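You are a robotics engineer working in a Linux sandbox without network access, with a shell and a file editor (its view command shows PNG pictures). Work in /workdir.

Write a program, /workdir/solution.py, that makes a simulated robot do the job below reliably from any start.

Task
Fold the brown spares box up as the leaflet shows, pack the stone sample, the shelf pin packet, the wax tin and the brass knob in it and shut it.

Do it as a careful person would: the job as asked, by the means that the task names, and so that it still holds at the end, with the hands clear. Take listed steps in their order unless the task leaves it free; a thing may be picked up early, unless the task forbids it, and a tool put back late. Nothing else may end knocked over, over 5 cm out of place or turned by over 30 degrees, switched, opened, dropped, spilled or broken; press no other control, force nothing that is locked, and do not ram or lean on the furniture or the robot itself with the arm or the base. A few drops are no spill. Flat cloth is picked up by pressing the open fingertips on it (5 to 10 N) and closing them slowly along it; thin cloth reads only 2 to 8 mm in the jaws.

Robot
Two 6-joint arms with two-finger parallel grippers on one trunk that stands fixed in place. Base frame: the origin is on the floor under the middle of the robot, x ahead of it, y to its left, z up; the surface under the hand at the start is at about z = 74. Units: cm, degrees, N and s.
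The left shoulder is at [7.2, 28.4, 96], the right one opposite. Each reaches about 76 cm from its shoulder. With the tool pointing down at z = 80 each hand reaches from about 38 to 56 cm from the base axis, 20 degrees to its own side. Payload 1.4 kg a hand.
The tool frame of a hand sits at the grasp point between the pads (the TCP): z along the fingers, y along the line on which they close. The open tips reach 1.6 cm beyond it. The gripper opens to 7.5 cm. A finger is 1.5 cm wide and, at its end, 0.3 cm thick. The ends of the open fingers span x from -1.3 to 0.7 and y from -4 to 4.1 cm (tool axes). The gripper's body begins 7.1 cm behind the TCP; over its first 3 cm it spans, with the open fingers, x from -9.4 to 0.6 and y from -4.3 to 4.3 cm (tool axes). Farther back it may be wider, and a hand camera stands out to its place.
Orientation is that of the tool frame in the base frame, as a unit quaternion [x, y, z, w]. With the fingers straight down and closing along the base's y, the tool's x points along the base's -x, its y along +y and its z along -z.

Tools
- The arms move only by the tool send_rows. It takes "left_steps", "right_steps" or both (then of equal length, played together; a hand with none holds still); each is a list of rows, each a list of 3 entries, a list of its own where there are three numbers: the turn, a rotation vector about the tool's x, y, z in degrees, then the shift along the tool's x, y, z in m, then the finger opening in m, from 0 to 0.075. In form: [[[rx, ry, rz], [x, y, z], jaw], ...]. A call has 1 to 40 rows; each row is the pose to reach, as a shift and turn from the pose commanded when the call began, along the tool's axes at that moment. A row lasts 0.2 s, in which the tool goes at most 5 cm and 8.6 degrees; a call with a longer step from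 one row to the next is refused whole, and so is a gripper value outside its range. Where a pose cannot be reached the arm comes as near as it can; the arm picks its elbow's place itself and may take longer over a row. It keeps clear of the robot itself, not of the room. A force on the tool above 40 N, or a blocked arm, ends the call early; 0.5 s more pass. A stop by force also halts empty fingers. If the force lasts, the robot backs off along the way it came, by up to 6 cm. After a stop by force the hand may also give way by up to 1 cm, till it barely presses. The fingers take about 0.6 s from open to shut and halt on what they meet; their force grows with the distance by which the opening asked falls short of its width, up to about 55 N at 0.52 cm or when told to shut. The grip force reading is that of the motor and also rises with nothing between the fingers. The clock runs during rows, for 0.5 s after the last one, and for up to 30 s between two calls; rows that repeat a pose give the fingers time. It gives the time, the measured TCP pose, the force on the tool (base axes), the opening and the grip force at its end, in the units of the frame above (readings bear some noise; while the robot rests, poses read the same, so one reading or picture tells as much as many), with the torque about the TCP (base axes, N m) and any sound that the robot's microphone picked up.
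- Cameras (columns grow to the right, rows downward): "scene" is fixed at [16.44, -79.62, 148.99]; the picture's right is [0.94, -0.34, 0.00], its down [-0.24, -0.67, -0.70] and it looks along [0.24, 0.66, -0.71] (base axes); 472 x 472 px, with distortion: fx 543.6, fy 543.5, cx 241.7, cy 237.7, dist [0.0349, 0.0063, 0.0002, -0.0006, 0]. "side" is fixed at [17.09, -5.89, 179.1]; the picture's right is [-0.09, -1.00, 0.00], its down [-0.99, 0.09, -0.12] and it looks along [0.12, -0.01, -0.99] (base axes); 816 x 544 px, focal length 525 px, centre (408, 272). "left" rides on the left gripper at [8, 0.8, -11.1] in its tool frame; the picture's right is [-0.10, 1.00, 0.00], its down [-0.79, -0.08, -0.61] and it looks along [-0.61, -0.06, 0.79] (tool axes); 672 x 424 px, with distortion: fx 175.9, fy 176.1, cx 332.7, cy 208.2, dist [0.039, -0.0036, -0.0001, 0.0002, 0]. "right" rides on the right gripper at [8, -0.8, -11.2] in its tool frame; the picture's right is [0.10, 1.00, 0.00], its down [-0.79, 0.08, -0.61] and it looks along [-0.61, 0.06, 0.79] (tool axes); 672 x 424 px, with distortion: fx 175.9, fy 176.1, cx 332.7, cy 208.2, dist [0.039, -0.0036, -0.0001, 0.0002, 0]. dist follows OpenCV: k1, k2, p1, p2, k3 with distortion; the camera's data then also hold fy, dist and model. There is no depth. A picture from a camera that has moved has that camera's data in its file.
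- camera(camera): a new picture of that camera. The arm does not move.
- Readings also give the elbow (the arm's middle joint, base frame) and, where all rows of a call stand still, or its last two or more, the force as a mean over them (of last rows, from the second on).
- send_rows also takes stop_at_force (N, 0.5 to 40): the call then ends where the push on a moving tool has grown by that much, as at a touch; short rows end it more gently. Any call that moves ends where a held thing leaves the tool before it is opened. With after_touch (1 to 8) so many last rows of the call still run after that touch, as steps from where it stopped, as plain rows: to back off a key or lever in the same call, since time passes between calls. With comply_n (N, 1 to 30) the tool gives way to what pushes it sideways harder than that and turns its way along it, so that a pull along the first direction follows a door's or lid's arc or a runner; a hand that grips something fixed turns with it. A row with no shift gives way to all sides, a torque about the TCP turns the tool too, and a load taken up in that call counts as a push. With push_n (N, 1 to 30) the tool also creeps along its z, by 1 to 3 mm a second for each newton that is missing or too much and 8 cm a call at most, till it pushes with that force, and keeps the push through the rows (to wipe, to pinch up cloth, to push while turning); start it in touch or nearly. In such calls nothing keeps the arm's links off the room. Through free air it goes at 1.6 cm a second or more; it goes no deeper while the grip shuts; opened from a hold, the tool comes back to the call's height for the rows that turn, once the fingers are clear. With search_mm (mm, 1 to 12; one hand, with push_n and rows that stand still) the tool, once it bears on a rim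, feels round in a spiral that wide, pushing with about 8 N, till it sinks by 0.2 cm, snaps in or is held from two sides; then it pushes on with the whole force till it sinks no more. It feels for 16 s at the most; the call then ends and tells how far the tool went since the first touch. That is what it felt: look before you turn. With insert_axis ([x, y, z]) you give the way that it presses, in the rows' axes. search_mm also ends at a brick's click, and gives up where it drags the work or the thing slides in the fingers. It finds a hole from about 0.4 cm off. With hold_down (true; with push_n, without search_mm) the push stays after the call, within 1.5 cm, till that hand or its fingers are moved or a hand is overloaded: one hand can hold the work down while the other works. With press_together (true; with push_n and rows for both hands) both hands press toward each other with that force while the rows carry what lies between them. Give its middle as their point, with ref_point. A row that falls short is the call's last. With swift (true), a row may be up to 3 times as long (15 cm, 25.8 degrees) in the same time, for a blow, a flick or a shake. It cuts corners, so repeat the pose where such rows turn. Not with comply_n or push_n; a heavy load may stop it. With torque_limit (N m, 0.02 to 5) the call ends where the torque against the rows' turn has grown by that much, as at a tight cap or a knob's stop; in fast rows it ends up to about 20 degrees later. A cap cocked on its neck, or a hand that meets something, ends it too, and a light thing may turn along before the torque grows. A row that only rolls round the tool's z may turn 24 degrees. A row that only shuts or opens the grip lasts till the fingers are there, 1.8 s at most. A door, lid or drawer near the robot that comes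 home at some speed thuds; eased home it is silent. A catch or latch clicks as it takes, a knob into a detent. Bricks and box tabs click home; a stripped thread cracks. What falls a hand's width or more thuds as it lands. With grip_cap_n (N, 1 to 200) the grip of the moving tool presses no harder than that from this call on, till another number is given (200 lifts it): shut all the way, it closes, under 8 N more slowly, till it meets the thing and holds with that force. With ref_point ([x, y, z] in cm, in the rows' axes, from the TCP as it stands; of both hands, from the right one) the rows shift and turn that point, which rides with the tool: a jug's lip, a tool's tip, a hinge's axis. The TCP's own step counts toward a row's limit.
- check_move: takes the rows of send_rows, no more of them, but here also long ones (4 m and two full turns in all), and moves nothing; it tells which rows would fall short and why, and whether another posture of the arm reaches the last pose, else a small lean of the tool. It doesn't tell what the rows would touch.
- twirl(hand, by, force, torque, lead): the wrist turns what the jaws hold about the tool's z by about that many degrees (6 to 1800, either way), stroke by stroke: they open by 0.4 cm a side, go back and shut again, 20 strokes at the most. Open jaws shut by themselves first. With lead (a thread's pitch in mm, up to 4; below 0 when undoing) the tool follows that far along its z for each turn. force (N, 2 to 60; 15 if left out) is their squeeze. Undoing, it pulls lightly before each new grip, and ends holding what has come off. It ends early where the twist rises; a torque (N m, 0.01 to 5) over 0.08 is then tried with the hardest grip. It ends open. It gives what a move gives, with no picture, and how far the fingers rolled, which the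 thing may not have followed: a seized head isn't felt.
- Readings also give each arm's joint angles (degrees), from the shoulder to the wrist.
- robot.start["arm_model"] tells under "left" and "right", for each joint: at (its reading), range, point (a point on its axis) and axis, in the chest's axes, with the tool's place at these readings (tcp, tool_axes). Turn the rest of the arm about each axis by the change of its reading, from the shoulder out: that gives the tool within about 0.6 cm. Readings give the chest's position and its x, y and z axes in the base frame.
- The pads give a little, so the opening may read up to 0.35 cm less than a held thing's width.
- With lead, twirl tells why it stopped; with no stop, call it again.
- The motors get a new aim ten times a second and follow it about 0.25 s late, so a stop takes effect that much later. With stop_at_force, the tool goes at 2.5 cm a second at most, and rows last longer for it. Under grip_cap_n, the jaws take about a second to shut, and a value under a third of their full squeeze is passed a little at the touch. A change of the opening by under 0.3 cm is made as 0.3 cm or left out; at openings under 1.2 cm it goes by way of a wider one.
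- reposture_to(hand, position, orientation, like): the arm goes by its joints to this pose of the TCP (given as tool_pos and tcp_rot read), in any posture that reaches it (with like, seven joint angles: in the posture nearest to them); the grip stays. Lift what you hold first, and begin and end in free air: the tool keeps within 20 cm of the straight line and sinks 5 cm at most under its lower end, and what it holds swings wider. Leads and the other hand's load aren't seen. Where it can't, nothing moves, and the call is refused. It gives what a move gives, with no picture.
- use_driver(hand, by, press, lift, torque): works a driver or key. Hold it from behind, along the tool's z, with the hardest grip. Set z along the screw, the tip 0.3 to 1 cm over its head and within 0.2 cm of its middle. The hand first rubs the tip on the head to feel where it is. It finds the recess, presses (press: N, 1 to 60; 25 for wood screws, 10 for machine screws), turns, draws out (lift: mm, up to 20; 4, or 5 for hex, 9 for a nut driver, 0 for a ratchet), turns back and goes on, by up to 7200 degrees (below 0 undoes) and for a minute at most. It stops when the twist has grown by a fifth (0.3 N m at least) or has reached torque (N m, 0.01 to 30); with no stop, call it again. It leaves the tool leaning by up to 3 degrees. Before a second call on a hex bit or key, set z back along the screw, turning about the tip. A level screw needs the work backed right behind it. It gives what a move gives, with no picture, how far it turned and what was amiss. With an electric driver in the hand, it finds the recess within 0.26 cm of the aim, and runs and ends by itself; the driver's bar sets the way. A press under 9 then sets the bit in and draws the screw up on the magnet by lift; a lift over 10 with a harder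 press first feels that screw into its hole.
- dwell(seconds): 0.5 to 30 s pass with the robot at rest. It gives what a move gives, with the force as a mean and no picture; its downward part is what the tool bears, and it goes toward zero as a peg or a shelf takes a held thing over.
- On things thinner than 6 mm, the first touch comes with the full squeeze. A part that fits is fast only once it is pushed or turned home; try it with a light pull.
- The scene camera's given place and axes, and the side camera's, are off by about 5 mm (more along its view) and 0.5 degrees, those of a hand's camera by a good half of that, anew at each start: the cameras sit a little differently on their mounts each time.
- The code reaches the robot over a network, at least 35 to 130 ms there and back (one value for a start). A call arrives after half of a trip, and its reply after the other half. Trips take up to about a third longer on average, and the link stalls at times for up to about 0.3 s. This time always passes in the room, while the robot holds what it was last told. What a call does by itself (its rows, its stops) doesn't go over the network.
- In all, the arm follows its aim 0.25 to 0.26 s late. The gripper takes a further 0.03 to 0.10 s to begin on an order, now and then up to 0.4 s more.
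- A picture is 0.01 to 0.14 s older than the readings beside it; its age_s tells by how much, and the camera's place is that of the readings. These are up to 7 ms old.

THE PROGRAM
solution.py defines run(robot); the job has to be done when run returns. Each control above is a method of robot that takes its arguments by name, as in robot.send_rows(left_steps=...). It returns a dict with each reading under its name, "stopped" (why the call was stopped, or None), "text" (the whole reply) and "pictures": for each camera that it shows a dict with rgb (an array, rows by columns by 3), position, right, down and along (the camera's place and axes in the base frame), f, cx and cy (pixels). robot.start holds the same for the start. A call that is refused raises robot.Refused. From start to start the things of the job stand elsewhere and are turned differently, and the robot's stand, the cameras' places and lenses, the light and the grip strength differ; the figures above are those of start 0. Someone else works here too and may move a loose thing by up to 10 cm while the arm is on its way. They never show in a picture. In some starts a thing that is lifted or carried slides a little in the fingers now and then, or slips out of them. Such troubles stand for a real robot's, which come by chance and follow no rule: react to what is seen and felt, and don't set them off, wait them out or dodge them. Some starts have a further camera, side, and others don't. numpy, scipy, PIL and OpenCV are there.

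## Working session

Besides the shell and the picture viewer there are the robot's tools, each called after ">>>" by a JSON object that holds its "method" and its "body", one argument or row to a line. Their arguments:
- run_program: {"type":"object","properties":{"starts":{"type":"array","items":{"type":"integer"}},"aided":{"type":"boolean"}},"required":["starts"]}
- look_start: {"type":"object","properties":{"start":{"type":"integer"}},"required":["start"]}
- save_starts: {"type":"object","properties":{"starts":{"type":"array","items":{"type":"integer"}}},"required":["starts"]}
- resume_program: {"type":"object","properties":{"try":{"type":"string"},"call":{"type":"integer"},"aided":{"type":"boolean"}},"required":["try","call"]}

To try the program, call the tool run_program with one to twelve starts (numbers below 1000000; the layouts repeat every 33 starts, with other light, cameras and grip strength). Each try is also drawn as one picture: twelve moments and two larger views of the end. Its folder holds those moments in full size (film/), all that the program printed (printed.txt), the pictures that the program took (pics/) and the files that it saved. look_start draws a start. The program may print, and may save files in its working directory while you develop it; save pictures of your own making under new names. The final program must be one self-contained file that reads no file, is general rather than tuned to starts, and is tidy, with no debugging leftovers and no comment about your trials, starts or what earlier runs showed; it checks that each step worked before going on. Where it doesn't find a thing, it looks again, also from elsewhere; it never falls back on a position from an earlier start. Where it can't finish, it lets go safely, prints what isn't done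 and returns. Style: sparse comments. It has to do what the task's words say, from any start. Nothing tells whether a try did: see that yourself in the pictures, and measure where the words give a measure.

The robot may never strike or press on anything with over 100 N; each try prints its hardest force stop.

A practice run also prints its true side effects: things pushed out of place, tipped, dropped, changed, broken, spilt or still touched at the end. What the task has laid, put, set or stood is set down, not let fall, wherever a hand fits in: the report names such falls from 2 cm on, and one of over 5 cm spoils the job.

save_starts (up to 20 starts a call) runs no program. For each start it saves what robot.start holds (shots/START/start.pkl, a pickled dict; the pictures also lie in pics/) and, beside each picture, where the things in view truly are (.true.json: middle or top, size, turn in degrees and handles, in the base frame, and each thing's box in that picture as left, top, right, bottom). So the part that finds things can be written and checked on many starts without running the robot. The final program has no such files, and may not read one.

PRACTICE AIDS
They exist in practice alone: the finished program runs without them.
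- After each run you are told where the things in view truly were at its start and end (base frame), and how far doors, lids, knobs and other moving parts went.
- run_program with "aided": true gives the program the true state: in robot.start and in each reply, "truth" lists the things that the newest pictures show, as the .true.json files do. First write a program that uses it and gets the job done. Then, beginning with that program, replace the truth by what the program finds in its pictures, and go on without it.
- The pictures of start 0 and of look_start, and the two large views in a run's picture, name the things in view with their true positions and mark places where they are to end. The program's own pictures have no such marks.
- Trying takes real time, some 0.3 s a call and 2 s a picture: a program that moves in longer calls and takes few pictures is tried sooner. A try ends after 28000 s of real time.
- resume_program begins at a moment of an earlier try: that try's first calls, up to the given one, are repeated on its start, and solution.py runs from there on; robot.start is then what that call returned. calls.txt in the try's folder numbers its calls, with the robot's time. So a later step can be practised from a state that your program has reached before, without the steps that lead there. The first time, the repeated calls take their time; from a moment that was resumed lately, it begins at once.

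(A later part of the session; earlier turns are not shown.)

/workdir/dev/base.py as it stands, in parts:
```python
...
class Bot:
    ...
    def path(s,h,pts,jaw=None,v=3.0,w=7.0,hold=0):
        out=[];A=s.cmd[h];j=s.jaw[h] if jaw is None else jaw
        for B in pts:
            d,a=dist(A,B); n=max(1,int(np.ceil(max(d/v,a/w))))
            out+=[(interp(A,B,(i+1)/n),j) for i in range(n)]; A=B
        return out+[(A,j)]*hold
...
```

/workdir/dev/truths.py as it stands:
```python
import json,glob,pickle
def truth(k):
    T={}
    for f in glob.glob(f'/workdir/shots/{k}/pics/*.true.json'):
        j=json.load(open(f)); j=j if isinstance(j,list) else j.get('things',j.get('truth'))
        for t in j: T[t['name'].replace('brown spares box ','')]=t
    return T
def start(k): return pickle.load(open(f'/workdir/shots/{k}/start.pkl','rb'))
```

```bash
cd /workdir && cat dev/steps.py
```

```text
from arm import *
NAME={'left':'left','right':'right'}
def calibrate(b):
    b.upd()
    for h in HANDS: b.sync(h,T(DOWN,[30,SG[h]*24,96]))
    for h in HANDS:
        g=SG[h]
        for R,p in ((ori(h,10,0,0),(-6,12,16)),(ori(h,45,-10,0),(-4,12,8)),(ori(h,20,10,45),(0,4,12)),(ori(h,0,0,90),(-4,0,10)),(ori(h,0,10,0),(3,2,10)),(ori(h,30,0,-20),(-5,8,10))):
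            b.mv(h,(R,np.array(p)*[1,g,1],7.5),hold=1); b.calib(h)
        b.mv(h,(ori(h),(-5,g*22,14),0))
def hold(b,h,R,p,z=-0.6):
    b.mv(h,(R,(*p,9),0)); b.mv(h,(R,(*p,1)),(R,(*p,z)),v=2)
def release(b,h,up=10):
    P=inv(b.B)@b.at[h][0]; b.mv(h,(P[:3,:3],[*P[:2,3],up]))
def side(b,h,top=152):
    g=SG[h]; R=ori(h,55); o=other(h); n=h+' side'
    hold(b,o,ori(o,15),(0,-g*3),-0.8); b.upd()
    f=lambda y,z,R=R:finger(h,R,(0,g*y,z),4,1)
    arc=lambda r,a0,a1:[f(10.1+r*cs(a),r*sn(a)) for a in np.linspace(a0,a1,int(abs(a1-a0)/8)+2)]
    b.mv(h,f(16.3,6),f(16.1,1)); b.mv(h,f(16,-0.25),f(14.2,-0.25),v=1); b.rep(h,'edge')
    b.mv(h,*arc(4.5,8,65),v=1); b.rep(h,'lift'); b.upd()
    b.mv(h,f(16.5,4.5),f(17,0.6),f(14,0.6),*arc(4,15,top),hold=1); b.wait(6); b.rep(h,'over')
    b.mv(h,*arc(4,130,60),f(16,9)); b.rep(h,'rest')
    release(b,o)
LR={'left':'L','right':'R'}
def grasp(z,wide,p):
    z=np.array(z,float); z/=np.linalg.norm(z); x=-np.array(wide,float); x-=z*(x@z); x/=np.linalg.norm(x)
    return T(np.c_[x,np.cross(z,x),z],p)
def on(panel,G,jaw=None,back=0,**ang):
    P=frames(ang)[panel]@G@T(None,[0,0,-back]); return (P[:3,:3],P[:3,3],jaw)
def grab_side(b,h,x=-1,s=87):
    g=SG[h]; n='s'+LR[h]; G=grasp((0,-g,0),(1,0,0),(x,g*12.8,.08)); a={n:s}
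    b.mv(h,on(n,G,4,7,**a)); b.mv(h,on(n,G,4,**a),on(n,G,0,**a),hold=3,v=2,grip_cap_n=20); b.rep(h,'grab')
def let_go(b,h,jaw=3,up=7):
    P=inv(b.B)@b.at[h][0]; Q=P@T(None,[0,0,-up]); b.mv(h,(P[:3,:3],P[:3,3],jaw),(P[:3,:3],P[:3,3],jaw),(Q[:3,:3],Q[:3,3],jaw))
def ear(b,h,e,a0,top,wait):
    g=SG[h]; n=('fe' if e<0 else 'be')+LR[h]; G=grasp((0,-g,0),(e,0,0),(e*9.4,g*13.3,.08))
    f=lambda a,j=None,back=0:on(n,G,j,back,**{n:a,'s'+LR[h]:87})
    if e<0:
        R,p,_=f(90,4,8); b.mv(h,(R,p,4))
    R=f(a0)[0]; b.mv(h,(R,f(-8,0,6)[1],6)); b.mv(h,(R,f(-8)[1],6),(R,f(a0)[1],3),f(a0,0),hold=3,v=2,grip_cap_n=20); b.rep(h,'grip')
    b.mv(h,*[f(a) for a in np.linspace(a0,top,int((top-a0)/6.5)+2)[1:]],w=7); b.rep(h,'top'); b.wait(wait)
    b.mv(h,*[f(a) for a in np.linspace(top,.58*top,11)[1:]],w=7); let_go(b,h,2.5); b.rep(h,'rest')
def about(R,p): p=np.array(p,float); return T(R,p-R@p)
def side_pose(h,x,s,D=np.eye(4),pitch=0,jaw=0,back=0):
    g=SG[h]; n='s'+LR[h]; P=D@frames({n:s})[n]@grasp((sn(pitch),-g*cs(pitch),0),(1,0,0),(x,g*12.6,.08))@T(None,[0,0,-back]); return (P[:3,:3],P[:3,3],jaw)
def tool_pitch(b,h): z=(inv(b.B)@b.now(h))[:3,2]; return round(np.degrees(np.arctan2(z[0],-z[2])),1)
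def front(b,o,top=55):
    f=lambda a=0,**k:side_pose(o,0,85,T(None,[a/8,0,min(a/25,1)])@about(Ry(-a),(-6.95,0,0)),-12,**k)
    b.mv(o,f(jaw=4,back=7)); b.mv(o,f(jaw=4),f(),hold=3,v=2,grip_cap_n=200); b.upd()
    b.mv(o,*[f(a) for a in np.linspace(5,top,11)]); b.wait(4); b.rep(o,'tip')
    b.mv(o,*[f(a) for a in np.linspace(top,3,11)]); b.mv(o,f(3,jaw=3),hold=2); b.upd()
    b.mv(o,side_pose(o,0,85,jaw=3),side_pose(o,0,85),hold=3,grip_cap_n=40); b.mv(o,side_pose(o,0,85,back=-.6)); b.upd(); b.rep(o,'held')
    b.state('front')
def xz(h,x,z,jaw,which,pitch=0,y=3,roll=18):
    """which: +1 far finger's tip at (x,z), -1 near finger's"""
    return (Ry(-pitch)@ori(h,roll,0,90),np.array([x,SG[h]*y,z])-which*jaw/2*np.array([cs(pitch),0,sn(pitch)]),jaw)
def precrease(b,h):
    g=SG[h]; b.hide=('LBE','RBE')
    near=lambda x,z,j=7.4:xz(h,x,z,j,-1)
    b.mv(h,(near(0,0)[0],(-10,g*12,13),7.4),near(-18.3,9),near(-18.3,2.3)); b.rep(h,'behind')
    up=lambda a:near(-6.95-10.6*cs(a),10.7*sn(a)-np.interp(a,[20,62],[1.4,3.0]))
    b.mv(h,*[up(a) for a in range(22,95,8)],v=1.5); b.rep(h,'up')
    f=lambda fw,lean,j=0,r=2.3,D=5.25:xz(h,-6.95-D*cs(fw)+r*sn(lean),.1+D*sn(fw)+r*cs(lean),j,0,-lean)
    b.mv(h,near(-6.6,7.65,0),js=1.0,hold=2,grip_cap_n=200); b.rep(h,'pinch')
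    for fw,lean in ((100,15),(100,30),(80,32),(55,36),(30,40),(4,42)):
        b.mv(h,f(fw,lean,D=4.8),v=1); b.rep(h,f'{fw} {lean}')
    b.wait(3); b.rep(h,'fold'); b.pic(h,'p1')
    b.mv(h,f(15,25),f(25,10),f(25,10,3),hold=1); b.mv(h,f(25,10,3,7.5)); b.upd(); b.rep(h,'free'); b.pic(h,'p2')
def roll(b,h):
    g=SG[h]; o=other(h); b.hide=('LBE','RBE')
    far=lambda x,z,xo,p=0:xz(h,x,z,float(np.clip((x-xo)/cs(p),0,7.4)),1,p)
    b.mv(h,far(-13.8,10,0),hold=2); b.mv(h,far(-13.8,6.3,0)); b.rep(h,'behind')
    b.mv(h,*[far(-6.95-8*cs(a),8*sn(a),-9) for a in range(52,114,10)],v=1,js=.8); b.upd(); b.rep(h,'raised')
    b.mv(o,side_pose(o,0,89,back=-.6)); b.upd()
    for a,xo,c in ((65,-9,-7.2),(80,-9,-7.3),(95,-8.8,-7.3),(110,-7.8,-7.1),(125,-7.3,-6.9),(140,-7.1,-6.7),(160,-7,-6.6)):
        b.trim(h,.5,1.2); b.mv(h,far(c+4*sn(a),5.4+4*cs(a),xo),v=1,js=.5); b.upd(); b.rep(h,f'b{a}')
        if a in (95,125): b.pic(h,f'f{a}')
    b.mv(h,xz(h,-6.7,1.6,0,1),hold=3,grip_cap_n=30); b.rep(h,'pinch'); print([l for l in b.last['text'].split('\n') if not l.startswith(('left','right','chest'))])
    b.off[h]*=0; let_go(b,h,3,9); b.rep(h,'free')
def hold_side(b,o,s=88):
    b.mv(o,side_pose(o,0,s,jaw=4,back=7)); b.mv(o,side_pose(o,0,s,jaw=4),side_pose(o,0,s),hold=3,v=2,grip_cap_n=40); b.mv(o,side_pose(o,0,s,back=-.6)); b.upd(); b.rep(o,'held')
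def say(b): print([l for l in b.last['text'].split('\n') if not l.startswith(('left','right','chest','t:'))])
def roll2(b,h):
    g=SG[h]; b.hide=('LBE','RBE')
    near=lambda x,z,j=7.4,p=0:xz(h,x,z,j,-1,p)
    b.mv(h,near(-13.6,10.5),hold=2); b.mv(h,near(-13.6,1.3)); b.rep(h,'behind')
    b.mv(h,*[near(-7.05-5.3*cs(a),max(1.3,5.3*sn(a)-1.2)) for a in range(30,88,8)],v=1); b.upd(); b.rep(h,'raised')
    for x,z,j,p in ((-7.3,4.4,7.4,35),(-7.3,4.4,7.4,35),(-7.4,4.2,4.6,35),(-7.3,4,4.4,18),(-7.2,3.6,4.2,4),(-7.1,2.8,3.5,0),(-7.05,2.2,2.7,0),(-7.05,1.8,1.6,0),(-7.05,1.6,.8,0)):
        b.trim(h,.8,1.6); b.mv(h,near(x,z,j,p),v=1,js=.5,grip_cap_n=30); b.upd(); b.rep(h,f'j{j} p{p}'); say(b)
        if j in (4.6,3.5): b.pic(h,f'f{int(j)}')
    b.mv(h,xz(h,-6.7,1.6,0,1),hold=3); b.rep(h,'pinch'); say(b); b.state('pinched')
    b.off[h]*=0; P=xz(h,-6.7,1.6,3,0); b.mv(h,P,hold=2); b.rep(h,'open'); b.mv(h,xz(h,-6.7,9,3,0)); b.rep(h,'free'); b.pic(h,'f5')
def back(b,o,cx=33,cy=-4,yaw=37,top=92):
    f=lambda a=0,D=np.eye(4),**k:side_pose(o,2,88,D@T(None,[0,0,min(a/25,.7)])@about(Ry(a),(6.95,0,0)),52,**k)
    b.mv(o,f(jaw=4,back=7)); b.mv(o,f(jaw=4),f(),hold=3,v=2,grip_cap_n=200); b.upd(); b.rep(o,'grip')
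    D=inv(b.B)@T(Rz(yaw),[cx,cy,74]); b.mv(o,*[f(35*k,interp(np.eye(4),D,k)) for k in np.linspace(.1,1,10)],v=1.5); b.B=b.B@D; b.rep(o,'slid')
    b.mv(o,*[f(a) for a in np.linspace(40,top,9)]); b.wait(4); b.rep(o,'tip')
    b.mv(o,*[f(a) for a in np.linspace(top,35,8)]); b.B=T(None,[4,0,0])@b.B; b.mv(o,*[f(a) for a in np.linspace(30,2,6)],hold=1); b.rep(o,'down')
    b.mv(o,f(2,jaw=3),hold=2); release(b,o,9); b.upd(); b.rep(o,'free')
def lid_grip(h,bw,jaw=0,away=0,t=-33,lid=5):
    g=SG[h]; P=frames({'back':bw-lid,'lid':lid})['lid']@grasp((sn(t),-g*cs(t),0),(1,0,0),(18.7,g*8.5,.08))@T(None,[0,0,-away]); return (P[:3,:3],P[:3,3],jaw)
def lid_up(b,h,bw):
    P=lid_grip(h,bw,5,8); b.mv(h,(ori(h,40,10),(10,19,12),5),P); b.mv(h,lid_grip(h,bw,5),v=2); b.rep(h,'at'); b.mv(h,lid_grip(h,bw),hold=3,grip_cap_n=200); b.rep(h,'pinch'); b.pic(h,'g1')
    b.mv(h,*[lid_grip(h,a) for a in np.linspace(bw,70,6)[1:]],hold=1); b.rep(h,'up'); b.B=T(None,[34,0,74]); b.mv(h,lid_grip(h,90),v=1.5,w=4,hold=1); b.trim(h); b.mv(h,lid_grip(h,90),hold=1); b.rep(h,'upright'); b.pic('scene','g2')
def flap(b,h,y=5,roll=35):
    X,Z=6.87,18.5
    near=lambda x,z,j,p=0:xz(h,X+x,Z+z,j,-1,p,y,roll)
    arc=lambda a,r=3.1:near(-r*sn(a),r*cs(a)+.3,float(np.clip(r*sn(min(a,90))+1.5,1.5,4.5)))
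    P=near(2.2,3,1.5); b.mv(h,(P[0],P[1]+[0,SG[h]*9,0],1.5)); b.mv(h,P); b.rep(h,'behind')
    for A in ((0,15,30,45),(60,75,90),(105,120),(135,150)):
        b.mv(h,*[arc(a) for a in A],v=1,js=.6); b.rep(h,f'a{A[-1]}'); print('  holder',(b.now(other(h))-b.at[other(h)][0])[:3,3]); b.trim(h,.7,1.5)
    b.pic(h,'g3')
    b.mv(h,near(-1,-2.9,2.5),near(-.3,-3,0),v=1,js=.6,hold=3); b.rep(h,'pinch'); b.off[h]*=0; b.mv(h,near(0,-3,0)); b.pic('scene','g4')
def wing(b,h,top=180):
    g=SG[h]; X=6.87
    f=lambda a,r=3.1,z=14:(Ry(-np.interp(a,[60,150],[0,20]))@ori(h,45,0,90),(X-r*sn(a),g*(9.75+r*cs(a)),z),0)
    b.mv(h,(f(0)[0],(X+2.5,g*19,19),0)); b.mv(h,f(-35,4)); b.rep(h,'behind')
    for A in ((-10,10,25,45),(60,75,90),(105,120,135),(150,165,top)):
        b.mv(h,*[f(a) for a in A],v=1); b.rep(h,f'a{A[-1]}'); print('  holder',(b.now(other(h))-b.at[other(h)][0])[:3,3])
    b.wait(4); b.pic('scene','w'+h); b.mv(h,f(160),f(130),f(100),f(70),f(60,5),(f(0)[0],(X-3,g*19,21),0),v=1.5); b.rep(h,'rest')
def top_grip(b,h,y=5.5,roll=35):
    P=xz(h,6.75,15.6,3,0,0,y,roll); b.mv(h,(P[0],P[1]+[0,SG[h]*11,8],3),(P[0],P[1]+P[0]@[0,0,-7],3)); b.mv(h,P,(P[0],P[1],0),hold=3,grip_cap_n=200); b.rep(h,'top grip')
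def top_pose(h,bw,lid,jaw=0,away=0):
    P=frames({'back':bw,'lid':lid})['lid']@inv(frames({'back':90})['lid'])@T(*xz(h,6.75,15.6,0,0,0,5.5,35)[:2])@T(None,[0,0,-away]); return (P[:3,:3],P[:3,3],jaw)
def hinge(b,h,top=66):
    b.B=T(None,[39,0,74]); b.mv(h,top_pose(h,85,5),v=1.5); b.rep(h,'out')
    for l in (25,45,top): b.mv(h,*[top_pose(h,90,a) for a in np.linspace(l-15,l,4)]); b.rep(h,f'l{l}')
    b.wait(3); b.pic('scene','h1')
    b.mv(h,*[top_pose(h,90-44*k,top-(top-37)*k) for k in np.linspace(.1,.6,7)]); b.rep(h,'back'); b.B=T(None,[36.5,0,74])
    b.mv(h,*[top_pose(h,90-44*k,top-(top-37)*k) for k in np.linspace(.7,1,4)],v=1.5,hold=1); b.rep(h,'back')
    b.mv(h,top_pose(h,46,37,7),js=.7,hold=1); b.rep(h,'open'); p=top_pose(h,46,37)[1]; R=ori(h,45,0,90); b.mv(h,(R,p+[0,1.5*SG[h],4.2],7),(R,p+[0,10*SG[h],4.5],7)); b.upd(); b.rep(h,'free'); b.pic('scene','h2')
def stop(b,o):
    f=lambda x,z:xz(o,x,z,0,0,20,6,40)
    b.mv(o,(f(0,0)[0],(-9,SG[o]*17,12),0),f(-8.6,7),f(-8.4,2.2),f(-7.5,2.2)); b.rep(o,'stop')
def shut(b,h):
    g=SG[h]
    def f(bw,lid,s,gap=.5,y=7):
        p=(frames({'back':bw,'lid':lid})['lid']@[12.2+s,g*y,-gap,1])[:3]; return (ori(h,np.interp(bw+lid,[100,170],[50,30]),0,90),p,0)
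    b.mv(h,(f(0,0,0)[0],(13,g*20,17),0),f(38,30,7,2.5,16)); b.mv(h,f(38,30,7,2.5)); b.rep(h,'behind')
    for A in (((45,32),(55,35),(65,38)),((75,40),(85,42),(90,46)),((90,52),(90,58),(90,64)),((90,68),(90,72),(90,76)),((90,80),(90,84)),((90,88),(90,92))):
        b.mv(h,*[f(bw,l,np.interp(l,[40,90],[7,10])) for bw,l in A],v=1); b.rep(h,str(A[-1])); say(b)
        if A[-1][1] in (64,76): b.pic(other(h),f's{A[-1][1]}')
    b.mv(h,f(90,90,10,2),f(90,90,11.5,2,2)); b.rep(h,'off'); b.pic(other(h),'s3')
    b.mv(h,f(90,90,11.5,-.3,2),v=1,hold=2); b.rep(h,'press'); say(b); b.mv(h,f(90,90,11.5,8,2)); b.wait(5); b.rep(h,'end'); b.pic('scene','s4')
def wall_grip(b,o,y=6):
    f=lambda z,j:xz(o,-6.65,z,j,0,0,y,35)
    b.mv(o,(f(0,0)[0],(-6.65,SG[o]*17,13),5),f(9,5)); b.mv(o,f(2.8,5),f(2.8,0),hold=3,v=2,grip_cap_n=30); b.rep(o,'wall')
def flap_pose(h,bw,lid,fl,jaw=0,away=0,y=3.5,roll=22):
    P=frames({'back':bw,'lid':lid,'flap':fl})['flap']@inv(frames({'back':90})['flap'])@T(*xz(h,6.87,19.6,0,0,0,y,roll)[:2])@T(None,[0,0,-away]); return (P[:3,:3],P[:3,3],jaw)
def hinge2(b,h,top=66,fold=120):
    o=other(h); b.B=T(None,[39,0,74]); b.mv(h,top_pose(h,85,5),v=1.5); b.rep(h,'out')
    b.mv(h,*[top_pose(h,90,a) for a in np.linspace(10,top,10)]); b.wait(3); b.rep(h,'hinge')
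    b.mv(h,*[top_pose(h,90-30*k,top-(top-40)*k) for k in np.linspace(.1,.6,6)]); b.B=T(None,[36,0,74])
    b.mv(h,*[top_pose(h,90-30*k,top-(top-40)*k) for k in np.linspace(.7,1,4)],v=1.5,hold=1); b.rep(h,'back'); wall_grip(b,o)
    b.mv(h,top_pose(h,60,40,1.2),flap_pose(h,60,40,0,1.2),flap_pose(h,60,40,0),hold=3,v=2); b.rep(h,'flap'); 
    f=lambda k,**kw:flap_pose(h,60-25*k,40-22*k,fold*k,**kw)
    for K in ((.1,.2,.3,.4,.5),(.6,.7,.8,.9,1)): b.mv(h,*[f(k) for k in K]); b.rep(h,f'k{K[-1]}')
    b.wait(3); b.pic('scene','h1'); b.mv(h,*[flap_pose(h,35+9*k,18+14*k,fold*(1-.42*k)) for k in (.25,.5,.75,1)]); b.rep(h,'back')
    b.mv(h,flap_pose(h,44,32,.58*fold,2.5),flap_pose(h,44,32,.58*fold,2.5,6)); let_go(b,o,3,8); b.upd(); b.rep(h,'free'); b.pic('scene','h2')
ITEMS={'stone sample':('left',0,90,(2.3,4.4),25,5),'wax tin':('right',0,90,(2.3,-4.8),15,5),'shelf pin packet':('left',0,0,(-2.9,3.8),8,5.4),'brass knob':('right',0,0,(-2.9,-3.8),15,3.4)}
def pack(b):
    for n,(h,_,yaw,xy,cap,w) in ITEMS.items():
        t=b.truth[n]; p=(inv(b.B)@[*t['centre'],1])[:3]; by=np.degrees(np.arctan2(b.B[1,0],b.B[0,0])); o=other(h)
        a=(t['yaw']-by+90+SG[h]*40+90)%180-90-SG[h]*40 if 'tin' not in n and 'knob' not in n else 0
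        R=Rz(a)@DOWN; b.mv(h,(R,(p[0],p[1],12),7.5),(R,(p[0],p[1],4),7.5),hold=1); b.trim(h); b.mv(h,(R,(p[0],p[1],3),7.5),hold=1); b.mv(h,(R,(p[0],p[1],.5),7.5),v=.6,hold=1); b.mv(h,(R,(p[0],p[1],.5),0),hold=4,grip_cap_n=cap); b.rep(h,n)
        b.off[h]*=0; Q=ori(h,0,0,yaw); b.mv(h,(R,(p[0],p[1],9),0),(R,(-3,SG[h]*20,9),0),(Q,(-2,SG[h]*14,9),0),(Q,(xy[0]-1.5,xy[1],9),0),(Q,(*xy,4),0),hold=1); b.trim(h); b.mv(h,(Q,(*xy,.55),0),v=1.5,hold=1); b.rep(h,'down')
        b.mv(h,(Q,(*xy,.55),w+.9),hold=2); b.mv(h,(Q,(xy[0],xy[1],8),w+.9),(Q,(-3,SG[h]*10,10),w+.9),(Q,(-4,SG[h]*20,14),w+.9)); b.off[h]*=0; print(n,(inv(b.B)@[*b.truth[n]['centre'],1])[:3])
def shut2(b,h):
    g=SG[h]; o=other(h)
    def f(bw,lid,s=10.5,gap=.45,y=2.5):
        p=(frames({'back':bw,'lid':lid})['lid']@[12.2+s,g*y,-gap,1])[:3]; return (ori(h,45,np.interp(bw+lid,[80,120],[8,-8]),90),p,0)
    t=lambda x,z:xz(o,x,z,0,0,32,1,50)
    b.mv(h,(f(0,0)[0],(14,g*20,17),0),f(40,30,10.5,2.5,16)); b.mv(h,f(40,30,10.5,2.5)); b.rep(h,'behind')
    for A in (((45,32),(55,35),(65,38)),((75,40),(85,42),(90,46)),((90,52),(90,58),(90,64))):
        b.mv(h,*[f(bw,l) for bw,l in A],v=1); b.rep(h,str(A[-1]))
    b.upd(); b.trim(h); b.mv(h,f(90,64),hold=1); b.rep(h,'hold')
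    b.mv(o,(t(0,0)[0],(-10,-g*12,14),0),t(-9.5,10.5)); b.pic(o,'s1')
    for x,z in ((-7,9.2),(-5.8,8.6),(-5.2,8.5)): b.mv(o,t(x,z),v=1); b.rep(o,f'tuck {x}'); b.trim(o,.7,1.2)
    b.pic(o,'s2')
    for l,x,z in ((70,-5.5,7.4),(76,-5.8,6.4)):
        b.rows({h:b.plan(h,[(T(None,b.off[h])@b.B@T(*f(90,l)[:2]),0)],.4,6,0),o:b.plan(o,[(T(None,b.off[o])@b.B@T(*t(x,z)[:2]),0)],.4,6,0)}); b.rep(o,f'l{l}')
    b.mv(h,f(90,79),hold=1); b.rep(h,'79'); b.off[o]*=0; b.mv(o,t(-7.4,7.6),(xz(o,0,0,0,0,15,1,50)[0],(-7,-g*14,12),0)); b.pic(o,'s3')
    for l in (85,90,93): b.mv(h,f(90,l),v=1,hold=1); b.rep(h,f'{l}')
    b.off[h]*=0; b.mv(h,f(90,90,10.5,12)); b.wait(1); b.rep(h,'off'); b.wait(20); b.rep(h,'end'); b.pic(o,'s4')
```

```bash
cd /workdir && cat dev/arm.py dev/base.py dev/flatfit.py dev/t4.py dev/exp.py dev/dry.py dev/vw.py
```

```text
from base import *
from flatfit import *
from scipy.optimize import least_squares
DOWN=Ry(180); TIP=T(None,[0,0,1.6]); SG={'left':1,'right':-1}
def other(h): return 'left' if h=='right' else 'right'
class Cal:
    """x: joint offsets (6), camera shift (3) and turn (3), base shift (3) and yaw."""
    def __init__(s,kin): s.kin=kin; s.x=np.zeros(16); s.obs=[]
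    def base(s,x): o=s.kin.pt[0]; return T(None,o+x[12:15])@T(Rz(x[15]))@T(None,-o)
    def mount(s,x): return T(rv(np.radians(x[9:12])),x[6:9])
    def tool(s,q,M,x=None):
        x=s.x if x is None else x
        return s.base(x)@s.kin.fk(q+x[:6])@inv(s.kin.fk(q))@M
    def cam(s,q,M,Tc,x=None):
        x=s.x if x is None else x
        return s.tool(q,M,x)@inv(M)@Tc@s.mount(x)
    def fit(s):
        sd=np.r_[1,1,1,4,4,4,[.25]*3,[.3]*3,[1.5]*3,1]
        def res(x):
            r=[]
            for q,M,Tc,Tt in s.obs:
                P=s.cam(q,M,Tc,x); r+=[(P[:3,3]-Tt[:3,3])/.1,np.degrees(logR(P[:3,:3]@Tt[:3,:3].T))/.25]
            return np.r_[np.concatenate(r),x/sd]
        o=least_squares(res,s.x); s.x=o.x; return o.fun[:-16].reshape(-1,6).std(0)
import functools
from scipy.spatial import cKDTree
@functools.lru_cache(None)
def grip_pts(jaw):
    P=[]
    for d in np.arange(0,7.01,0.5):
        lo=-min(9.4,0.6+0.85*d+max(0,d-4.5)*2.1)
        for x in np.linspace(lo,0.7,int((0.7-lo)/0.6)+2):
            for sg in (1,-1): P+=[[x,sg*jaw/2,-d],[x,sg*(jaw/2+0.3+0.26*d),-d]]
    n=len(P)
    P+=[[x,y,z] for x in np.linspace(-9.4,.7,9) for y in np.linspace(-4.3,4.3,7) for z in (-8,-10.5)]
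    P+=[[-4.4+2.9*np.cos(a),2.9*np.sin(a),z] for a in np.arange(0,6.2,.6) for z in np.arange(-11,-21,-1.5)]
    P+=[[x,0,-14] for x in range(-1,8)]+[[x,y,z] for x,z in ((7,-14),(10,-14),(8.6,-12.4),(8.6,-15.4)) for y in (-2,0,2)]
    return np.array(P),n
BODY=np.array([[8.9,0,-13.8,2.3]]+[[x,y,-6.6,4.3] for x in (-8.4,-2) for y in (-3.5,0,3.5)]+[[-4.4,0,z,3.4] for z in range(-12,-22,-3)]+[[x,0,-14,1.4] for x in (0,3,6)]+[[0,0,-1,2.5]])
def room(P,kin,q):
    W=np.r_[BODY[:,:3]@P[:3,:3].T+P[:3,3],kin.fk(q,True)[2][3:5]]; d=np.c_[W[:,0]-15.4,np.maximum(79.6-W[:,2],W[:,2]-85.5)]
    return (np.linalg.norm(np.maximum(d,0),axis=1)+np.minimum(d.max(1),0)-np.r_[BODY[:,3],5.6,5.1]).min()
LAG=np.array([.07,.2,.23,.7,.55,.65])
class Aid(Bot):
    ff=1
    def __init__(s,robot):
        Bot.__init__(s,robot); s.cal={h:Cal(s.kin[h]) for h in HANDS}; s.B=None; s.at={}; s.dirn={h:np.zeros(6) for h in HANDS}; s.off={h:np.zeros(3) for h in HANDS}; s.qc={h:s.q(h) for h in HANDS}
    def boxT(s):
        t=s.truth['brown spares box']; return T(Rz(t['yaw']+90),[*t['centre'][:2],74.0])
    def upd(s):
        B=s.boxT()
        s.B=B
    def now(s,h): return s.cal[h].tool(s.q(h),s.meas(h))@TIP
    def tip(s,h): return (inv(s.B)@s.now(h))[:3,3]
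    def calib(s,h,name=None):
        c=Cam(s.pic(h,name)); M=s.meas(h); q=s.q(h); C=s.cal[h]
        Tt,n,sd=fit_flat(c,s.boxT(),C.cam(q,M,c.T))
        if n>70: C.obs.append((q,M,c.T,Tt)); print('cal',h,n,C.fit()) if len(C.obs)>5 else C.fit()
    def solve(s,h,P,q):
        C=s.cal[h]; k=s.kin[h]; rng=k.rng; k.rng=rng+C.x[:6,None]+[1,-1]
        q,e=k.ik(inv(C.base(C.x))@P@inv(TIP),q+C.x[:6]); k.rng=rng
        return q-C.x[:6],e
    def plan(s,h,way,v,w,hold,js=2):
        A,ja=s.at.get(h,(s.now(h),s.jaw[h])); out=[]; q=qp=s.qc[h]
        for B,jb in way:
            jb=ja if jb is None else jb
            d,a=dist(A,B); n=max(1,int(np.ceil(max(d/v,a/w,abs(jb-ja)/js))))
            for i in range(n):
                P=interp(A,B,(i+1)/n); q,e=s.solve(h,P,q)
                if e>0.05: print('UNREACH',h,(inv(s.B)@P)[:3,3],q,e); raise SystemExit
                W=grip_pts(jb)[0]@P[:3,:3].T+P[:3,3]
                if room(P,s.kin[h],q)<.8: print('PLATFORM',h,(inv(s.B)@P)[:3,3],round(room(P,s.kin[h],q),1))
                if W[:,2].min()<73.3: print('TABLE',h,(inv(s.B)@P)[:3,3],W[:,2].min())
                o=other(h); Po,jo=s.at.get(o,(s.now(o),s.jaw[o]))
                gap=cKDTree(grip_pts(jo)[0]@Po[:3,:3].T+Po[:3,3]).query(W)[0].min()
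                if gap<2.5: print('NEAR',h,(inv(s.B)@P)[:3,3],round(gap,1))
                dq=q-qp; qp=q; s.dirn[h]=np.clip(s.dirn[h]+dq/0.15,-1,1)
                out.append((s.kin[h].fk(q+s.ff*LAG*s.dirn[h]),ja+(jb-ja)*(i+1)/n))
            A,ja=B,jb
        s.at[h]=(A,ja); s.qc[h]=q
        return out+out[-1:]*hold
    def mv(s,h,*way,v=3,w=6,hold=0,js=2,**kw):
        """way: (R, tip point[, jaw]) in the box frame"""
        s.want=s.B@T(way[-1][0],way[-1][1])
        way=[(T(None,s.off[h])@s.B@T(x[0],x[1]),x[2] if len(x)>2 else None) for x in way]
        r=s.rows({h:s.plan(h,way,v,w,hold,js)},**kw)
        e=np.linalg.norm(s.err(h)[0])
        if e>3: print('BIGERR',h,s.err(h)[0],[l for l in r['text'].split('\n') if not l.startswith(('left_','right_','chest','t:')) and 'allow' not in l])
        if 'out of reach' in r['text'] or r['stopped']: print('ABORT',[l for l in r['text'].split('\n') if 'reach' in l]); s.pic('scene','abort'); raise SystemExit
        return r
    def trim(s,h,gain=1.0,lim=2.0):
        o=s.off[h]+gain*(s.want-s.now(h))[:3,3]; s.off[h]=o*min(1,lim/np.linalg.norm(o))
    def sync(s,h,P):
        s.repose(h,P); s.qc[h]=s.q(h); s.at.pop(h,None)
    def F(s,h): return (s.B[:3,:3].T@s.force(h)).round()
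    def A(s): return ' '.join(a for a in s.angles().split() if abs(int(a.split(':')[1]))>2 and a.split(':')[0] not in s.hide)
    hide=()
    def rep(s,h,tag=''):
        t=s.truth['brown spares box']; snd=[l for l in s.last['text'].split('\n') if 'sound' in l or 'click' in l or 'heard' in l]
        print(tag,h[0],s.tip(h).round(1),'e',(s.B[:3,:3].T@(s.now(h)-s.want)[:3,3]).round(1),round(s.last[h+'_gripper_width'],1),s.F(h).astype(int),t['centre'][:2],int(t['yaw']),t['tilt'],'|',s.A(),*snd)
    def wait(s,t): s.n+=1; s.note(s.r.dwell(seconds=t))
    KEYS=('off','cmd','jaw','cal','B','n','at','qc','truth')
    def state(s,name): pickle.dump({k:getattr(s,k) for k in s.KEYS},open(name+'.st','wb')); print('STATE',name,'call',s.n)
    def restore(s,run,name):
        import glob
        s.__dict__.update(pickle.load(open(glob.glob(f'/workdir/runs/{run:03d}_*')[0]+f'/{name}.st','rb')))
        s.kin={h:s.cal[h].kin for h in HANDS}; s.note(s.r.start)
def ang(b,n): return b.truth.get(n,{}).get('now',np.nan)
def ori(h,roll=0,pitch=0,yaw=0):
    """roll: wrist leans to the hand's own side; pitch: wrist leans to the robot; yaw: body swings inward"""
    g=SG[h]; return Rx(-g*roll)@Ry(-pitch)@Rz(-g*yaw)@DOWN
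def finger(h,R,p,jaw,which):
    """waypoint putting the inner face's tip of the finger on the hand's own side (which=1) or the far side (-1) at p"""
    return (R,np.array(p,float)-R@[0,which*SG[h]*jaw/2,0],jaw)
cs=lambda a:np.cos(np.radians(a)); sn=lambda a:np.sin(np.radians(a))
import numpy as np, time, pickle, json, os
from kin import *
np.set_printoptions(precision=2,suppress=True,linewidth=170)
HANDS=('left','right')
def interp(A,B,f):
    return T(rv(f*logR(B[:3,:3]@A[:3,:3].T))@A[:3,:3],A[:3,3]+f*(B[:3,3]-A[:3,3]))
def dist(A,B):
    return np.linalg.norm(A[:3,3]-B[:3,3]),np.degrees(np.linalg.norm(logR(B[:3,:3]@A[:3,:3].T)))
class Bot:
    def __init__(s,robot):
        s.r=robot; s.last=robot.start; s.log=[]
        am=robot.start.get('arm_model') or pickle.load(open('/workdir/shots/5/start.pkl','rb'))['arm_model']
        s.kin={h:Kin(am[h],np.array(robot.start['chest position'])) for h in HANDS}
        s.cmd={h:s.meas(h) for h in HANDS}; s.jaw={h:round(robot.start[h+'_gripper_width'],1) for h in HANDS}
        s.n=0; s.truth={}; s.note(robot.start)
        ck=None
    def note(s,r):
        if 'left_tool_pos' in r: s.last=r
        for l in r.get('text','').split('\n'):
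            if l and not l.startswith(('left','right','chest','t:','stopped','taken')) and r is not s.r.start: print('>>',l[:150])
        for t in r.get('truth',[]) or []: s.truth[t['name'].replace('brown spares box ','')]=t
        return r
    def meas(s,h): return T(Rot.from_quat(s.last[h+'_tcp_rot']).as_matrix(),s.last[h+'_tool_pos'])
    def q(s,h): return np.array(s.last[h+'_joint angles'])[IDX]
    def force(s,h): return np.array(s.last[h+'_force'])
    def repose(s,h,P):
        s.n+=1
        r=s.note(s.r.reposture_to(hand=h,position=P[:3,3].tolist(),orientation=Rot.from_matrix(P[:3,:3]).as_quat().tolist()))
        s.cmd[h]=P.copy(); return r
    def rows(s,paths,**kw):
        n=max(len(p) for p in paths.values())
        for a in range(0,n,40):
            arg={};end={}
            for h,p in paths.items():
                C=s.cmd[h]; rows=[]
                for i in range(a,min(n,a+40)):
                    P,j=p[min(i,len(p)-1)]; D=inv(C)@P
                    rows.append([np.degrees(logR(D[:3,:3])).tolist(),(D[:3,3]/100).tolist(),float(np.clip(j,0,7.5))/100])
                arg[h+'_steps']=rows; end[h]=(P,j)
            s.n+=1
            r=s.note(s.r.send_rows(**arg,**kw))
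            for h,(P,j) in end.items(): s.cmd[h]=P.copy(); s.jaw[h]=j
            s.log.append(dict(n=s.n,cmd={h:s.cmd[h].copy() for h in HANDS},r={k:v for k,v in r.items() if k!='pictures'}))
            if r['stopped']:
                print('STOP',r['stopped'])
                for h in paths: s.cmd[h]=s.meas(h)
                if 'left the tool' in r['stopped']:
                    k=a+int(r['stopped'].split('row ')[1].split()[0])-1
                    return s.rows({h:p[min(k,len(p)-1):] for h,p in paths.items()},**kw)
                break
        return r
    def path(s,h,pts,jaw=None,v=3.0,w=7.0,hold=0):
        out=[];A=s.cmd[h];j=s.jaw[h] if jaw is None else jaw
        for B in pts:
            d,a=dist(A,B); n=max(1,int(np.ceil(max(d/v,a/w))))
            out+=[(interp(A,B,(i+1)/n),j) for i in range(n)]; A=B
        return out+[(A,j)]*hold
    def go(s,h,*pts,jaw=None,v=3.0,w=7.0,hold=0,**kw):
        return s.rows({h:s.path(h,pts,jaw,v,w,hold)},**kw)
    def err(s,h,P=None):
        P=s.cmd[h] if P is None else P; M=s.meas(h)
        return M[:3,3]-P[:3,3],np.degrees(logR(M[:3,:3]@P[:3,:3].T))
    def pic(s,c,name=None):
        s.n+=1
        r=s.note(s.r.camera(camera=c)); p=r['pictures'][c]
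        if name: pickle.dump(dict(p=p,cam=c,last={k:v for k,v in s.last.items() if k!='pictures'},truth=dict(s.truth)),open(name+'.pkl','wb'))
        return p
    def angles(s):
        return ' '.join(f"{''.join(w[0] for w in n.split()).upper() if len(n.split())>1 else n}:{t['now']:.0f}" for n,t in s.truth.items() if 'now' in t)
    def save(s): pickle.dump(s.log,open('log.pkl','wb'))
from model import *
from cam import *
EP=edge_points()
def _outer():
    pts=[]
    for n,p,nr,h in EP:
        if h and (h==n or PANELS[h][0]==n): continue
        q=p+0.45*nr
        if any(cv2.pointPolygonTest(np.array(P[1],np.float32),(float(q[0]),float(q[1])),False)>=0 for P in PANELS.values()): continue
        pts.append([*p,*nr])
    return np.array(pts)
OUT=_outer()
def brown(img):
    im=cv2.GaussianBlur(img.astype(np.float32),(0,0),0.7)+3
    return np.log(im[...,0]/im[...,1])+0.3*np.log(im[...,1]/im[...,2]),im
def fit_flat(cam,B,Tc,rng=(24,16,10,6,4,3),dbg=None):
    f,im=brown(cam.img); H,W=f.shape; lum=im.mean(2)
    X=np.c_[OUT[:,:2],np.full(len(OUT),TH*0.6)]@B[:3,:3].T+B[:3,3]; N=np.c_[OUT[:,2:],0*OUT[:,0]]@B[:3,:3].T
    Tn=np.cross([0,0,1],N); T0=Tc.copy()
    for r in rng:
        u=cam.proj(X,Tc); t=cam.proj(X+0.1*Tn,Tc)-u; t/=np.linalg.norm(t,axis=1)[:,None]+1e-9
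        n=np.c_[t[:,1],-t[:,0]]; n*=np.sign(((cam.proj(X+0.1*N,Tc)-u)*n).sum(1))[:,None]
        ok=(((X-Tc[:3,3])@Tc[:3,2])>1)&(u[:,0]>4)&(u[:,0]<W-4)&(u[:,1]>4)&(u[:,1]<H-4)
        k=np.arange(-r-3,r+3.01,0.5); S=(u[:,None]+k[None,:,None]*n[:,None]).astype(np.float32)
        pf=cv2.remap(f,S[...,0],S[...,1],cv2.INTER_LINEAR,borderMode=cv2.BORDER_REPLICATE); pl=cv2.remap(lum,S[...,0],S[...,1],cv2.INTER_LINEAR,borderMode=cv2.BORDER_REPLICATE)
        g=(pf[:,:-8]-pf[:,8:])*(pl[:,8:]>pl[:,:-8]*0.95)*(pl[:,:-8]>35)*(pf[:,:-8]>0.25); kk=k[4:-4]
        g=g*np.exp(-0.5*(kk/(r*1.2))**2); j=g.argmax(1); gm=g[np.arange(len(g)),j]; ok&=gm>0.1
        w=np.clip(g-0.7*gm[:,None],0,None)*(np.abs(kk[None]-kk[j][:,None])<3); d=(w*kk).sum(1)/(w.sum(1)+1e-9)
        tgt=u+d[:,None]*n
        for it in range(4):
            u1=cam.proj(X,Tc); e=((tgt-u1)*n).sum(1)
            J=np.zeros((len(X),6))
            for i in range(6):
                dd=np.zeros(6);dd[i]=1e-3; J[:,i]=((cam.proj(X,T(rv(dd[3:])@Tc[:3,:3],Tc[:3,3]+dd[:3]))-u1)*n).sum(1)/1e-3
            w=ok/(1+(e/(r/4))**2)**2/(r/4)**2
            pr=np.r_[np.ones(3)/1.5**2,np.ones(3)/0.08**2]; x=np.r_[Tc[:3,3]-T0[:3,3],logR(Tc[:3,:3]@T0[:3,:3].T)]
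            dd=np.linalg.solve((J.T*w)@J+np.diag(pr),(J.T*w)@e-pr*x); Tc=T(rv(dd[3:])@Tc[:3,:3],Tc[:3,3]+dd[:3])
    good=ok&(np.abs(e)<1.2)
    if dbg is not None:
        for p,o in zip(cam.proj(X,Tc),good):
            if abs(p).max()<2000: cv2.circle(dbg,(int(p[0]*16+8),int(p[1]*16+8)),16,(0,255,0) if o else (0,0,255),-1,cv2.LINE_AA,4)
    return Tc,good.sum(),e[good].std() if good.any() else 9
from flatfit import *
from t2 import truth,boxT
import pickle,vw
from scipy.optimize import least_squares
np.set_printoptions(precision=2,suppress=True,linewidth=170)
def M_(d,h): return T(Rot.from_quat(d['last'][h+'_tcp_rot']).as_matrix(),d['last'][h+'_tool_pos'])
ims=[]
for n,ax,off in (('g1',0,3.9),('g3',1,0),('g4',1,0)):
    d=vw.load(10,n); c=Cam(d['p']); M=M_(d,'left')@T(rv(np.radians([2,-2.7,-2])),[.25,-.45,0]); S=22
    A,Z=np.meshgrid(np.arange(-14,12,1/S) if ax==0 else np.arange(-9,9,1/S),np.arange(-26,4,1/S))
    P=np.stack([A,A*0+off,Z] if ax==0 else [A*0,A,Z],-1)@M[:3,:3].T+M[:3,3]
    im=np.ascontiguousarray(np.clip(c.sample(P)[:,:,::-1]*1.6,0,255).astype(np.uint8))
    for a in range(-14,13,2):
        u=int((a-A[0,0])*S); cv2.putText(im,str(a),(u-6,12),0,.4,(0,0,255))
        for z in range(-26,5,2): v=int((z+26)*S); cv2.circle(im,(u,v),1,(0,255,255),-1); cv2.putText(im,str(z),(0,v+4),0,.4,(0,0,255))
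    ims.append(im)
cv2.imwrite('../v/a.png',np.hstack(ims))
s0=pickle.load(open('../shots/23/start.pkl','rb')); B=boxT(truth(23))
for h,E0 in (('left',T(rv(np.radians([2,-2.7,-2])),[.25,-.45,0])),('right',T(rv(np.radians([-.4,3.5,.5])),[.25,-.65,-.35]))):
    K=Kin(s0['arm_model'][h],np.array(s0['chest position'])); D=[]
    for k in range(26):
        d=vw.load(10,f'c{h[0]}{k}'); c=Cam(d['p']); M=M_(d,h); C=inv(M)@c.T
        Tc,n,sd=fit_flat(c,B,M@E0@C); Mt=Tc@inv(C); q=np.array(d['last'][h+'_joint angles'])[IDX]
        if n>90: D.append((q,M,Mt,n))
    E=np.array([np.r_[(inv(M)@Mt)[:3,3],np.degrees(logR((inv(M)@Mt)[:3,:3]))] for q,M,Mt,n in D]); print(h,len(D),'const',E.mean(0),'sd',E.std(0))
    print('fk vs reading',np.std([K.fk(q)[:3,3]-M[:3,3] for q,M,_,_ in D],0),np.mean([K.fk(q)[:3,3]-M[:3,3] for q,M,_,_ in D],0))
    def res(x,mode):
        r=[]
        for q,M,Mt,n in D:
            P0,J,pt=K.fk(q,True); dq=x[:6].copy()
            if mode>1:
                g=np.array([np.cross(J[3:,i],(P0@[-4,0,-10,1])[:3]-pt[i])[2] for i in range(6)])/30; dq+=x[15:21]*g
            P=K.fk(q+dq*(mode>0))@inv(P0)@M@T(rv(np.radians(x[9:12])),x[6:9]); P=T(Rz(x[14]),[x[12],x[13],0])@T(None,-B[:3,3])@P; P[:3,3]+=B[:3,3]
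            r.append(np.r_[P[:3,3]-Mt[:3,3],np.degrees(logR(P[:3,:3]@Mt[:3,:3].T))*0.25])
        return np.r_[np.ravel(r),x[:6]*0.02,x[6:9]*.1,x[9:12]*.02,x[12:15]*.5,x[15:]*.05]
    for mode in (0,1,2):
        o=least_squares(res,np.zeros(21),args=(mode,)); r=o.fun[:6*len(D)].reshape(-1,6)
        print(mode,'res',r.std(0)*[1,1,1,4,4,4],'dq',o.x[:6],'mount',o.x[6:12],'box',o.x[12:15],'flex',o.x[15:])
from steps import *
import sys
def run(robot):
    b=Aid(robot); b.restore(37,'pressed'); b.hide=('LBE','RBE','LS','RS','FW','WT','IW','LFE','RFE')
    if 'dry' in sys.argv[0]: b.upd=lambda:0
    for h in HANDS: b.off[h]=np.zeros(3)
    b.upd(); h='left'; o='right'
    def rep(t,h=h): b.rep(h,t+' '+str([b.truth[n]['now'] for n in ('front wall','wall top','inner wall')]))
    f=lambda z,j,p=0,y=6.5:xz(h,-6.65,z,j,0,p,y,30)
    b.mv(h,f(9,3),f(2.5,3),hold=1); b.mv(h,f(2.5,0),hold=6,grip_cap_n=6); rep('light')
    b.mv(h,f(.8,0),v=.3,hold=2); rep('drag down')
    Q=ori(o,40,0,0)
    b.mv(o,(Q,(-6.6,-12,12),0),(Q,(-6.6,-8,7),0),hold=1); b.trim(o); b.mv(o,(Q,(-6.6,-8,4.3),0),v=.5,hold=2); rep('press',o)
    for p in (6,-6): b.mv(h,f(.8,0,p),hold=3); rep(f'pitch {p}')
    b.mv(h,f(.8,0),hold=4,grip_cap_n=25); rep('25')
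    for j in (.8,1.2,3): b.mv(h,f(.8,j),hold=3); rep(f'jaw {j}')
    g=lambda x:xz(h,x,.8,5,1,-12,6.5,30)
    b.mv(h,g(-5)); 
    for x in (-6.3,-7,-7.7): b.mv(h,g(x),v=.4,hold=1); rep(f'foot {x}')
    b.mv(h,g(-5),f(9,5)); b.mv(o,(Q,(-6.6,-8,9),0)); rep('free')
# dry run of exp.run on an ideal robot: checks reach only
import sys,pickle,numpy as np
sys.path.insert(0,'/workdir/dev')
import arm,base
from kin import *
class Fake:
    def __init__(s): s.start=pickle.load(open('/workdir/shots/23/start.pkl','rb'))
def patch():
    A=arm.Aid
    def rows(s,paths,**kw):
        s.t=getattr(s,'t',0)+0.2*max(len(p) for p in paths.values())+.5
        for h,p in paths.items():
            C=s.cmd[h]
            for P,j in p:
                d,a=base.dist(C,P); C=P
                if d>5 or a>8.6: print('STEP',h,d,a)
            s.cmd[h]=P; s.jaw[h]=j
        return dict(stopped=None,text='')
    A.rows=rows; A.meas=lambda s,h:s.cmd[h] if hasattr(s,'cmd') else T(Rot.from_quat(s.last[h+'_tcp_rot']).as_matrix(),s.last[h+'_tool_pos'])
    A.q=lambda s,h:s.qc[h] if hasattr(s,'qc') else np.array(s.last[h+'_joint angles'])[IDX]
    A.rep=lambda s,h,tag='':print(tag,h,s.qc[h].round(),end='\n') if '-v' in sys.argv else None
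    A.pic=lambda *a,**k:None; A.wait=lambda *a:None; A.state=lambda *a:None
patch()
import exp
exp.run(Fake()); print('dry ok')
import pickle,sys,cv2,numpy as np,glob
def load(run,name):
    d=glob.glob(f'/workdir/runs/{int(run):03d}_*')[0]
    return pickle.load(open(f'{d}/{name}.pkl','rb'))
def img(run,name): return np.ascontiguousarray(load(run,name)['p']['rgb'][:,:,::-1])
def sheet(ims,cols,out='/workdir/v/a.png',scale=1):
    h=max(i.shape[0] for i in ims);w=max(i.shape[1] for i in ims)
    ims=[cv2.copyMakeBorder(i,0,h-i.shape[0],0,w-i.shape[1],0) for i in ims]
    while len(ims)%cols: ims.append(np.zeros_like(ims[0]))
    S=np.vstack([np.hstack(ims[i:i+cols]) for i in range(0,len(ims),cols)])
    if scale!=1: S=cv2.resize(S,None,fx=scale,fy=scale,interpolation=cv2.INTER_CUBIC if scale>1 else cv2.INTER_AREA)
    cv2.imwrite(out,S)
if __name__=='__main__':
    run=sys.argv[1];cols=int(sys.argv[2]);scale=float(sys.argv[3])
    ims=[]
    for n in sys.argv[4:]:
        im=img(run,n); cv2.putText(im,n,(5,20),0,0.6,(0,255,255),2); ims.append(im)
    sheet(ims,cols,scale=scale)
```

```bash
cd /workdir && ls runs | tail -42 | tr '\n' ' '; ls runs/039*/ ; ls shots/0 shots/0/pics; python -c "
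import sys; sys.path.insert(0,'dev')
from truths import *
import json
T=truth(1)
for n,t in T.items(): print(n,json.dumps(t)[:330])
print([ (k,sorted(start(k)['pictures'])) for k in range(33) if 'side' not in start(k)['pictures']].__len__())
print(start(1).keys())
"
```

```text
003_start5 004_start5 005_start23 006_start23 007_start23 008_start23 009_start23 010_start23 011_start23 012_start23 013_start23 014_start23 015_start23 016_start23 017_start23 018_start23 019_start23 020_start23 021_start11 021_start26 022_start23 023_start23 024_start23 025_start23 026_start23 027_start23 028_start23 029_start23 030_start23 031_start23 032_start23 033_start23 034_start23 035_start23 036_start23 037_start23 038_start23 039_start23 calls.txt
film
film.png
printed.txt
solution.py
shots/0:
pics
start.pkl

shots/0/pics:
000_left.json
000_left.png
000_left.true.json
000_right.json
000_right.png
000_right.true.json
000_scene.json
000_scene.png
000_scene.true.json
000_side.json
000_side.png
000_side.true.json
brown spares box {"name": "brown spares box", "centre": [45.0, -5.5, 74.1], "size": [20.2, 13.9, 0.2], "yaw": -120.0, "tilt": 0, "foot_top_z": [74.0, 74.2], "box": [214, 164, 316, 239]}
stone sample {"name": "stone sample", "centre": [37.7, 17.5, 74.9], "size": [5.0, 7.0, 1.8], "yaw": -106.0, "tilt": 0, "foot_top_z": [74.0, 75.8], "box": [348, 143, 384, 185]}
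inside {"name": "brown spares box inside", "top": [45.1, -5.6, 74.2], "size": [17.6, 10.6], "yaw": -120.0}
shelf pin packet {"name": "shelf pin packet", "centre": [60.1, 21.4, 74.9], "size": [5.4, 4.0, 1.8], "yaw": -70.0, "tilt": 0, "foot_top_z": [74.0, 75.8], "box": [369, 233, 386, 252]}
wax tin {"name": "wax tin", "centre": [29.5, -21.4, 74.9], "size": [5.0, 5.0, 1.9], "yaw": -5.0, "tilt": 0, "foot_top_z": [74.0, 75.9], "box": [115, 132, 161, 164]}
brass knob {"name": "brass knob", "centre": [57.2, -24.1, 75.2], "size": [3.4, 3.4, 2.0], "yaw": 150.0, "tilt": 0, "foot_top_z": [74.2, 76.2], "box": [205, 247, 221, 259]}
inner wall {"name": "brown spares box inner wall", "centre": [31.9, 2.1, 74.1], "handles": [[30.4, 3.0, 74.1]], "moves": "turns", "axis": [0.5, 0.86, 0.0], "pivot": [34.1, 0.8, 74.1], "now": -0.0, "shut_open": [90.0, 0.0], "box": [217, 105, 333, 175]}
wall top {"name": "brown spares box wall top", "centre": [34.3, 0.7, 74.1], "moves": "turns", "axis": [0.5, 0.86, 0.0], "pivot": [34.5, 0.6, 74.1], "now": -0.0, "shut_open": [90.0, 0.0], "box": [217, 136, 324, 177]}
left front ear {"name": "brown spares box left front ear", "centre": [43.1, 10.3, 74.1], "handles": [[40.6, 10.5, 74.1]], "moves": "turns", "axis": [0.5, 0.86, 0.0], "pivot": [45.7, 8.9, 74.1], "now": -0.0, "shut_open": [90.0, 0.0], "box": [317, 175, 344, 205]}
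right front ear {"name": "brown spares box right front ear", "centre": [30.3, -11.6, 74.1], "handles": [[28.6, -10.1, 74.1]], "moves": "turns", "axis": [0.5, 0.86, 0.0], "pivot": [32.8, -13.1, 74.1], "now": 0.0, "shut_open": [90.0, 0.0], "box": [183, 124, 216, 164]}
front wall {"name": "brown spares box front wall", "centre": [36.8, -0.7, 74.1], "moves": "turns", "axis": [0.5, 0.86, 0.0], "pivot": [39.0, -2.0, 74.1], "now": -0.0, "shut_open": [90.0, 0.0], "box": [215, 137, 325, 197]}
right side {"name": "brown spares box right side", "centre": [38.6, -16.5, 74.1], "moves": "turns", "axis": [-0.86, 0.5, 0.0], "pivot": [40.0, -14.2, 74.1], "now": 0.0, "shut_open": [90.0, 0.0], "box": [184, 154, 216, 215]}
left side {"name": "brown spares box left side", "centre": [51.4, 5.5, 74.1], "moves": "turns", "axis": [0.86, -0.5, 0.0], "pivot": [50.1, 3.2, 74.1], "now": -0.0, "shut_open": [90.0, 0.0], "box": [299, 198, 337, 243]}
right back ear {"name": "brown spares box right back ear", "centre": [46.9, -21.3, 74.1], "handles": [[48.9, -22.0, 74.1]], "moves": "turns", "axis": [-0.5, -0.86, 0.0], "pivot": [44.4, -19.9, 74.1], "now": 0.0, "shut_open": [90.0, 0.0], "box": [190, 209, 214, 232]}
back wall {"name": "brown spares box back wall", "centre": [53.3, -10.3, 74.1], "moves": "turns", "axis": [-0.5, -0.86, 0.0], "pivot": [51.1, -9.0, 74.1], "now": -0.0, "shut_open": [90.0, 0.0], "box": [214, 216, 299, 247]}
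left back ear {"name": "brown spares box left back ear", "centre": [59.6, 0.6, 74.1], "handles": [[60.9, -1.3, 74.1]], "moves": "turns", "axis": [-0.5, -0.86, 0.0], "pivot": [57.3, 2.1, 74.1], "now": 0.0, "shut_open": [90.0, 0.0], "box": [295, 238, 317, 255]}
0
dict_keys(['stopped', 'text', 't', 'left_tool_pos', 'left_tcp_rot', 'left_force', 'left_wrist_torque', 'left_gripper_width', 'left_grip_force', 'left_joint angles', 'left_elbow', 'right_tool_pos', 'right_tcp_rot', 'right_force', 'right_wrist_torque', 'right_gripper_width', 'right_grip_force', 'right_joint angles', 'right_elbow', 'chest position', 'chest axes', 'pictures', 'arm_model'])
```

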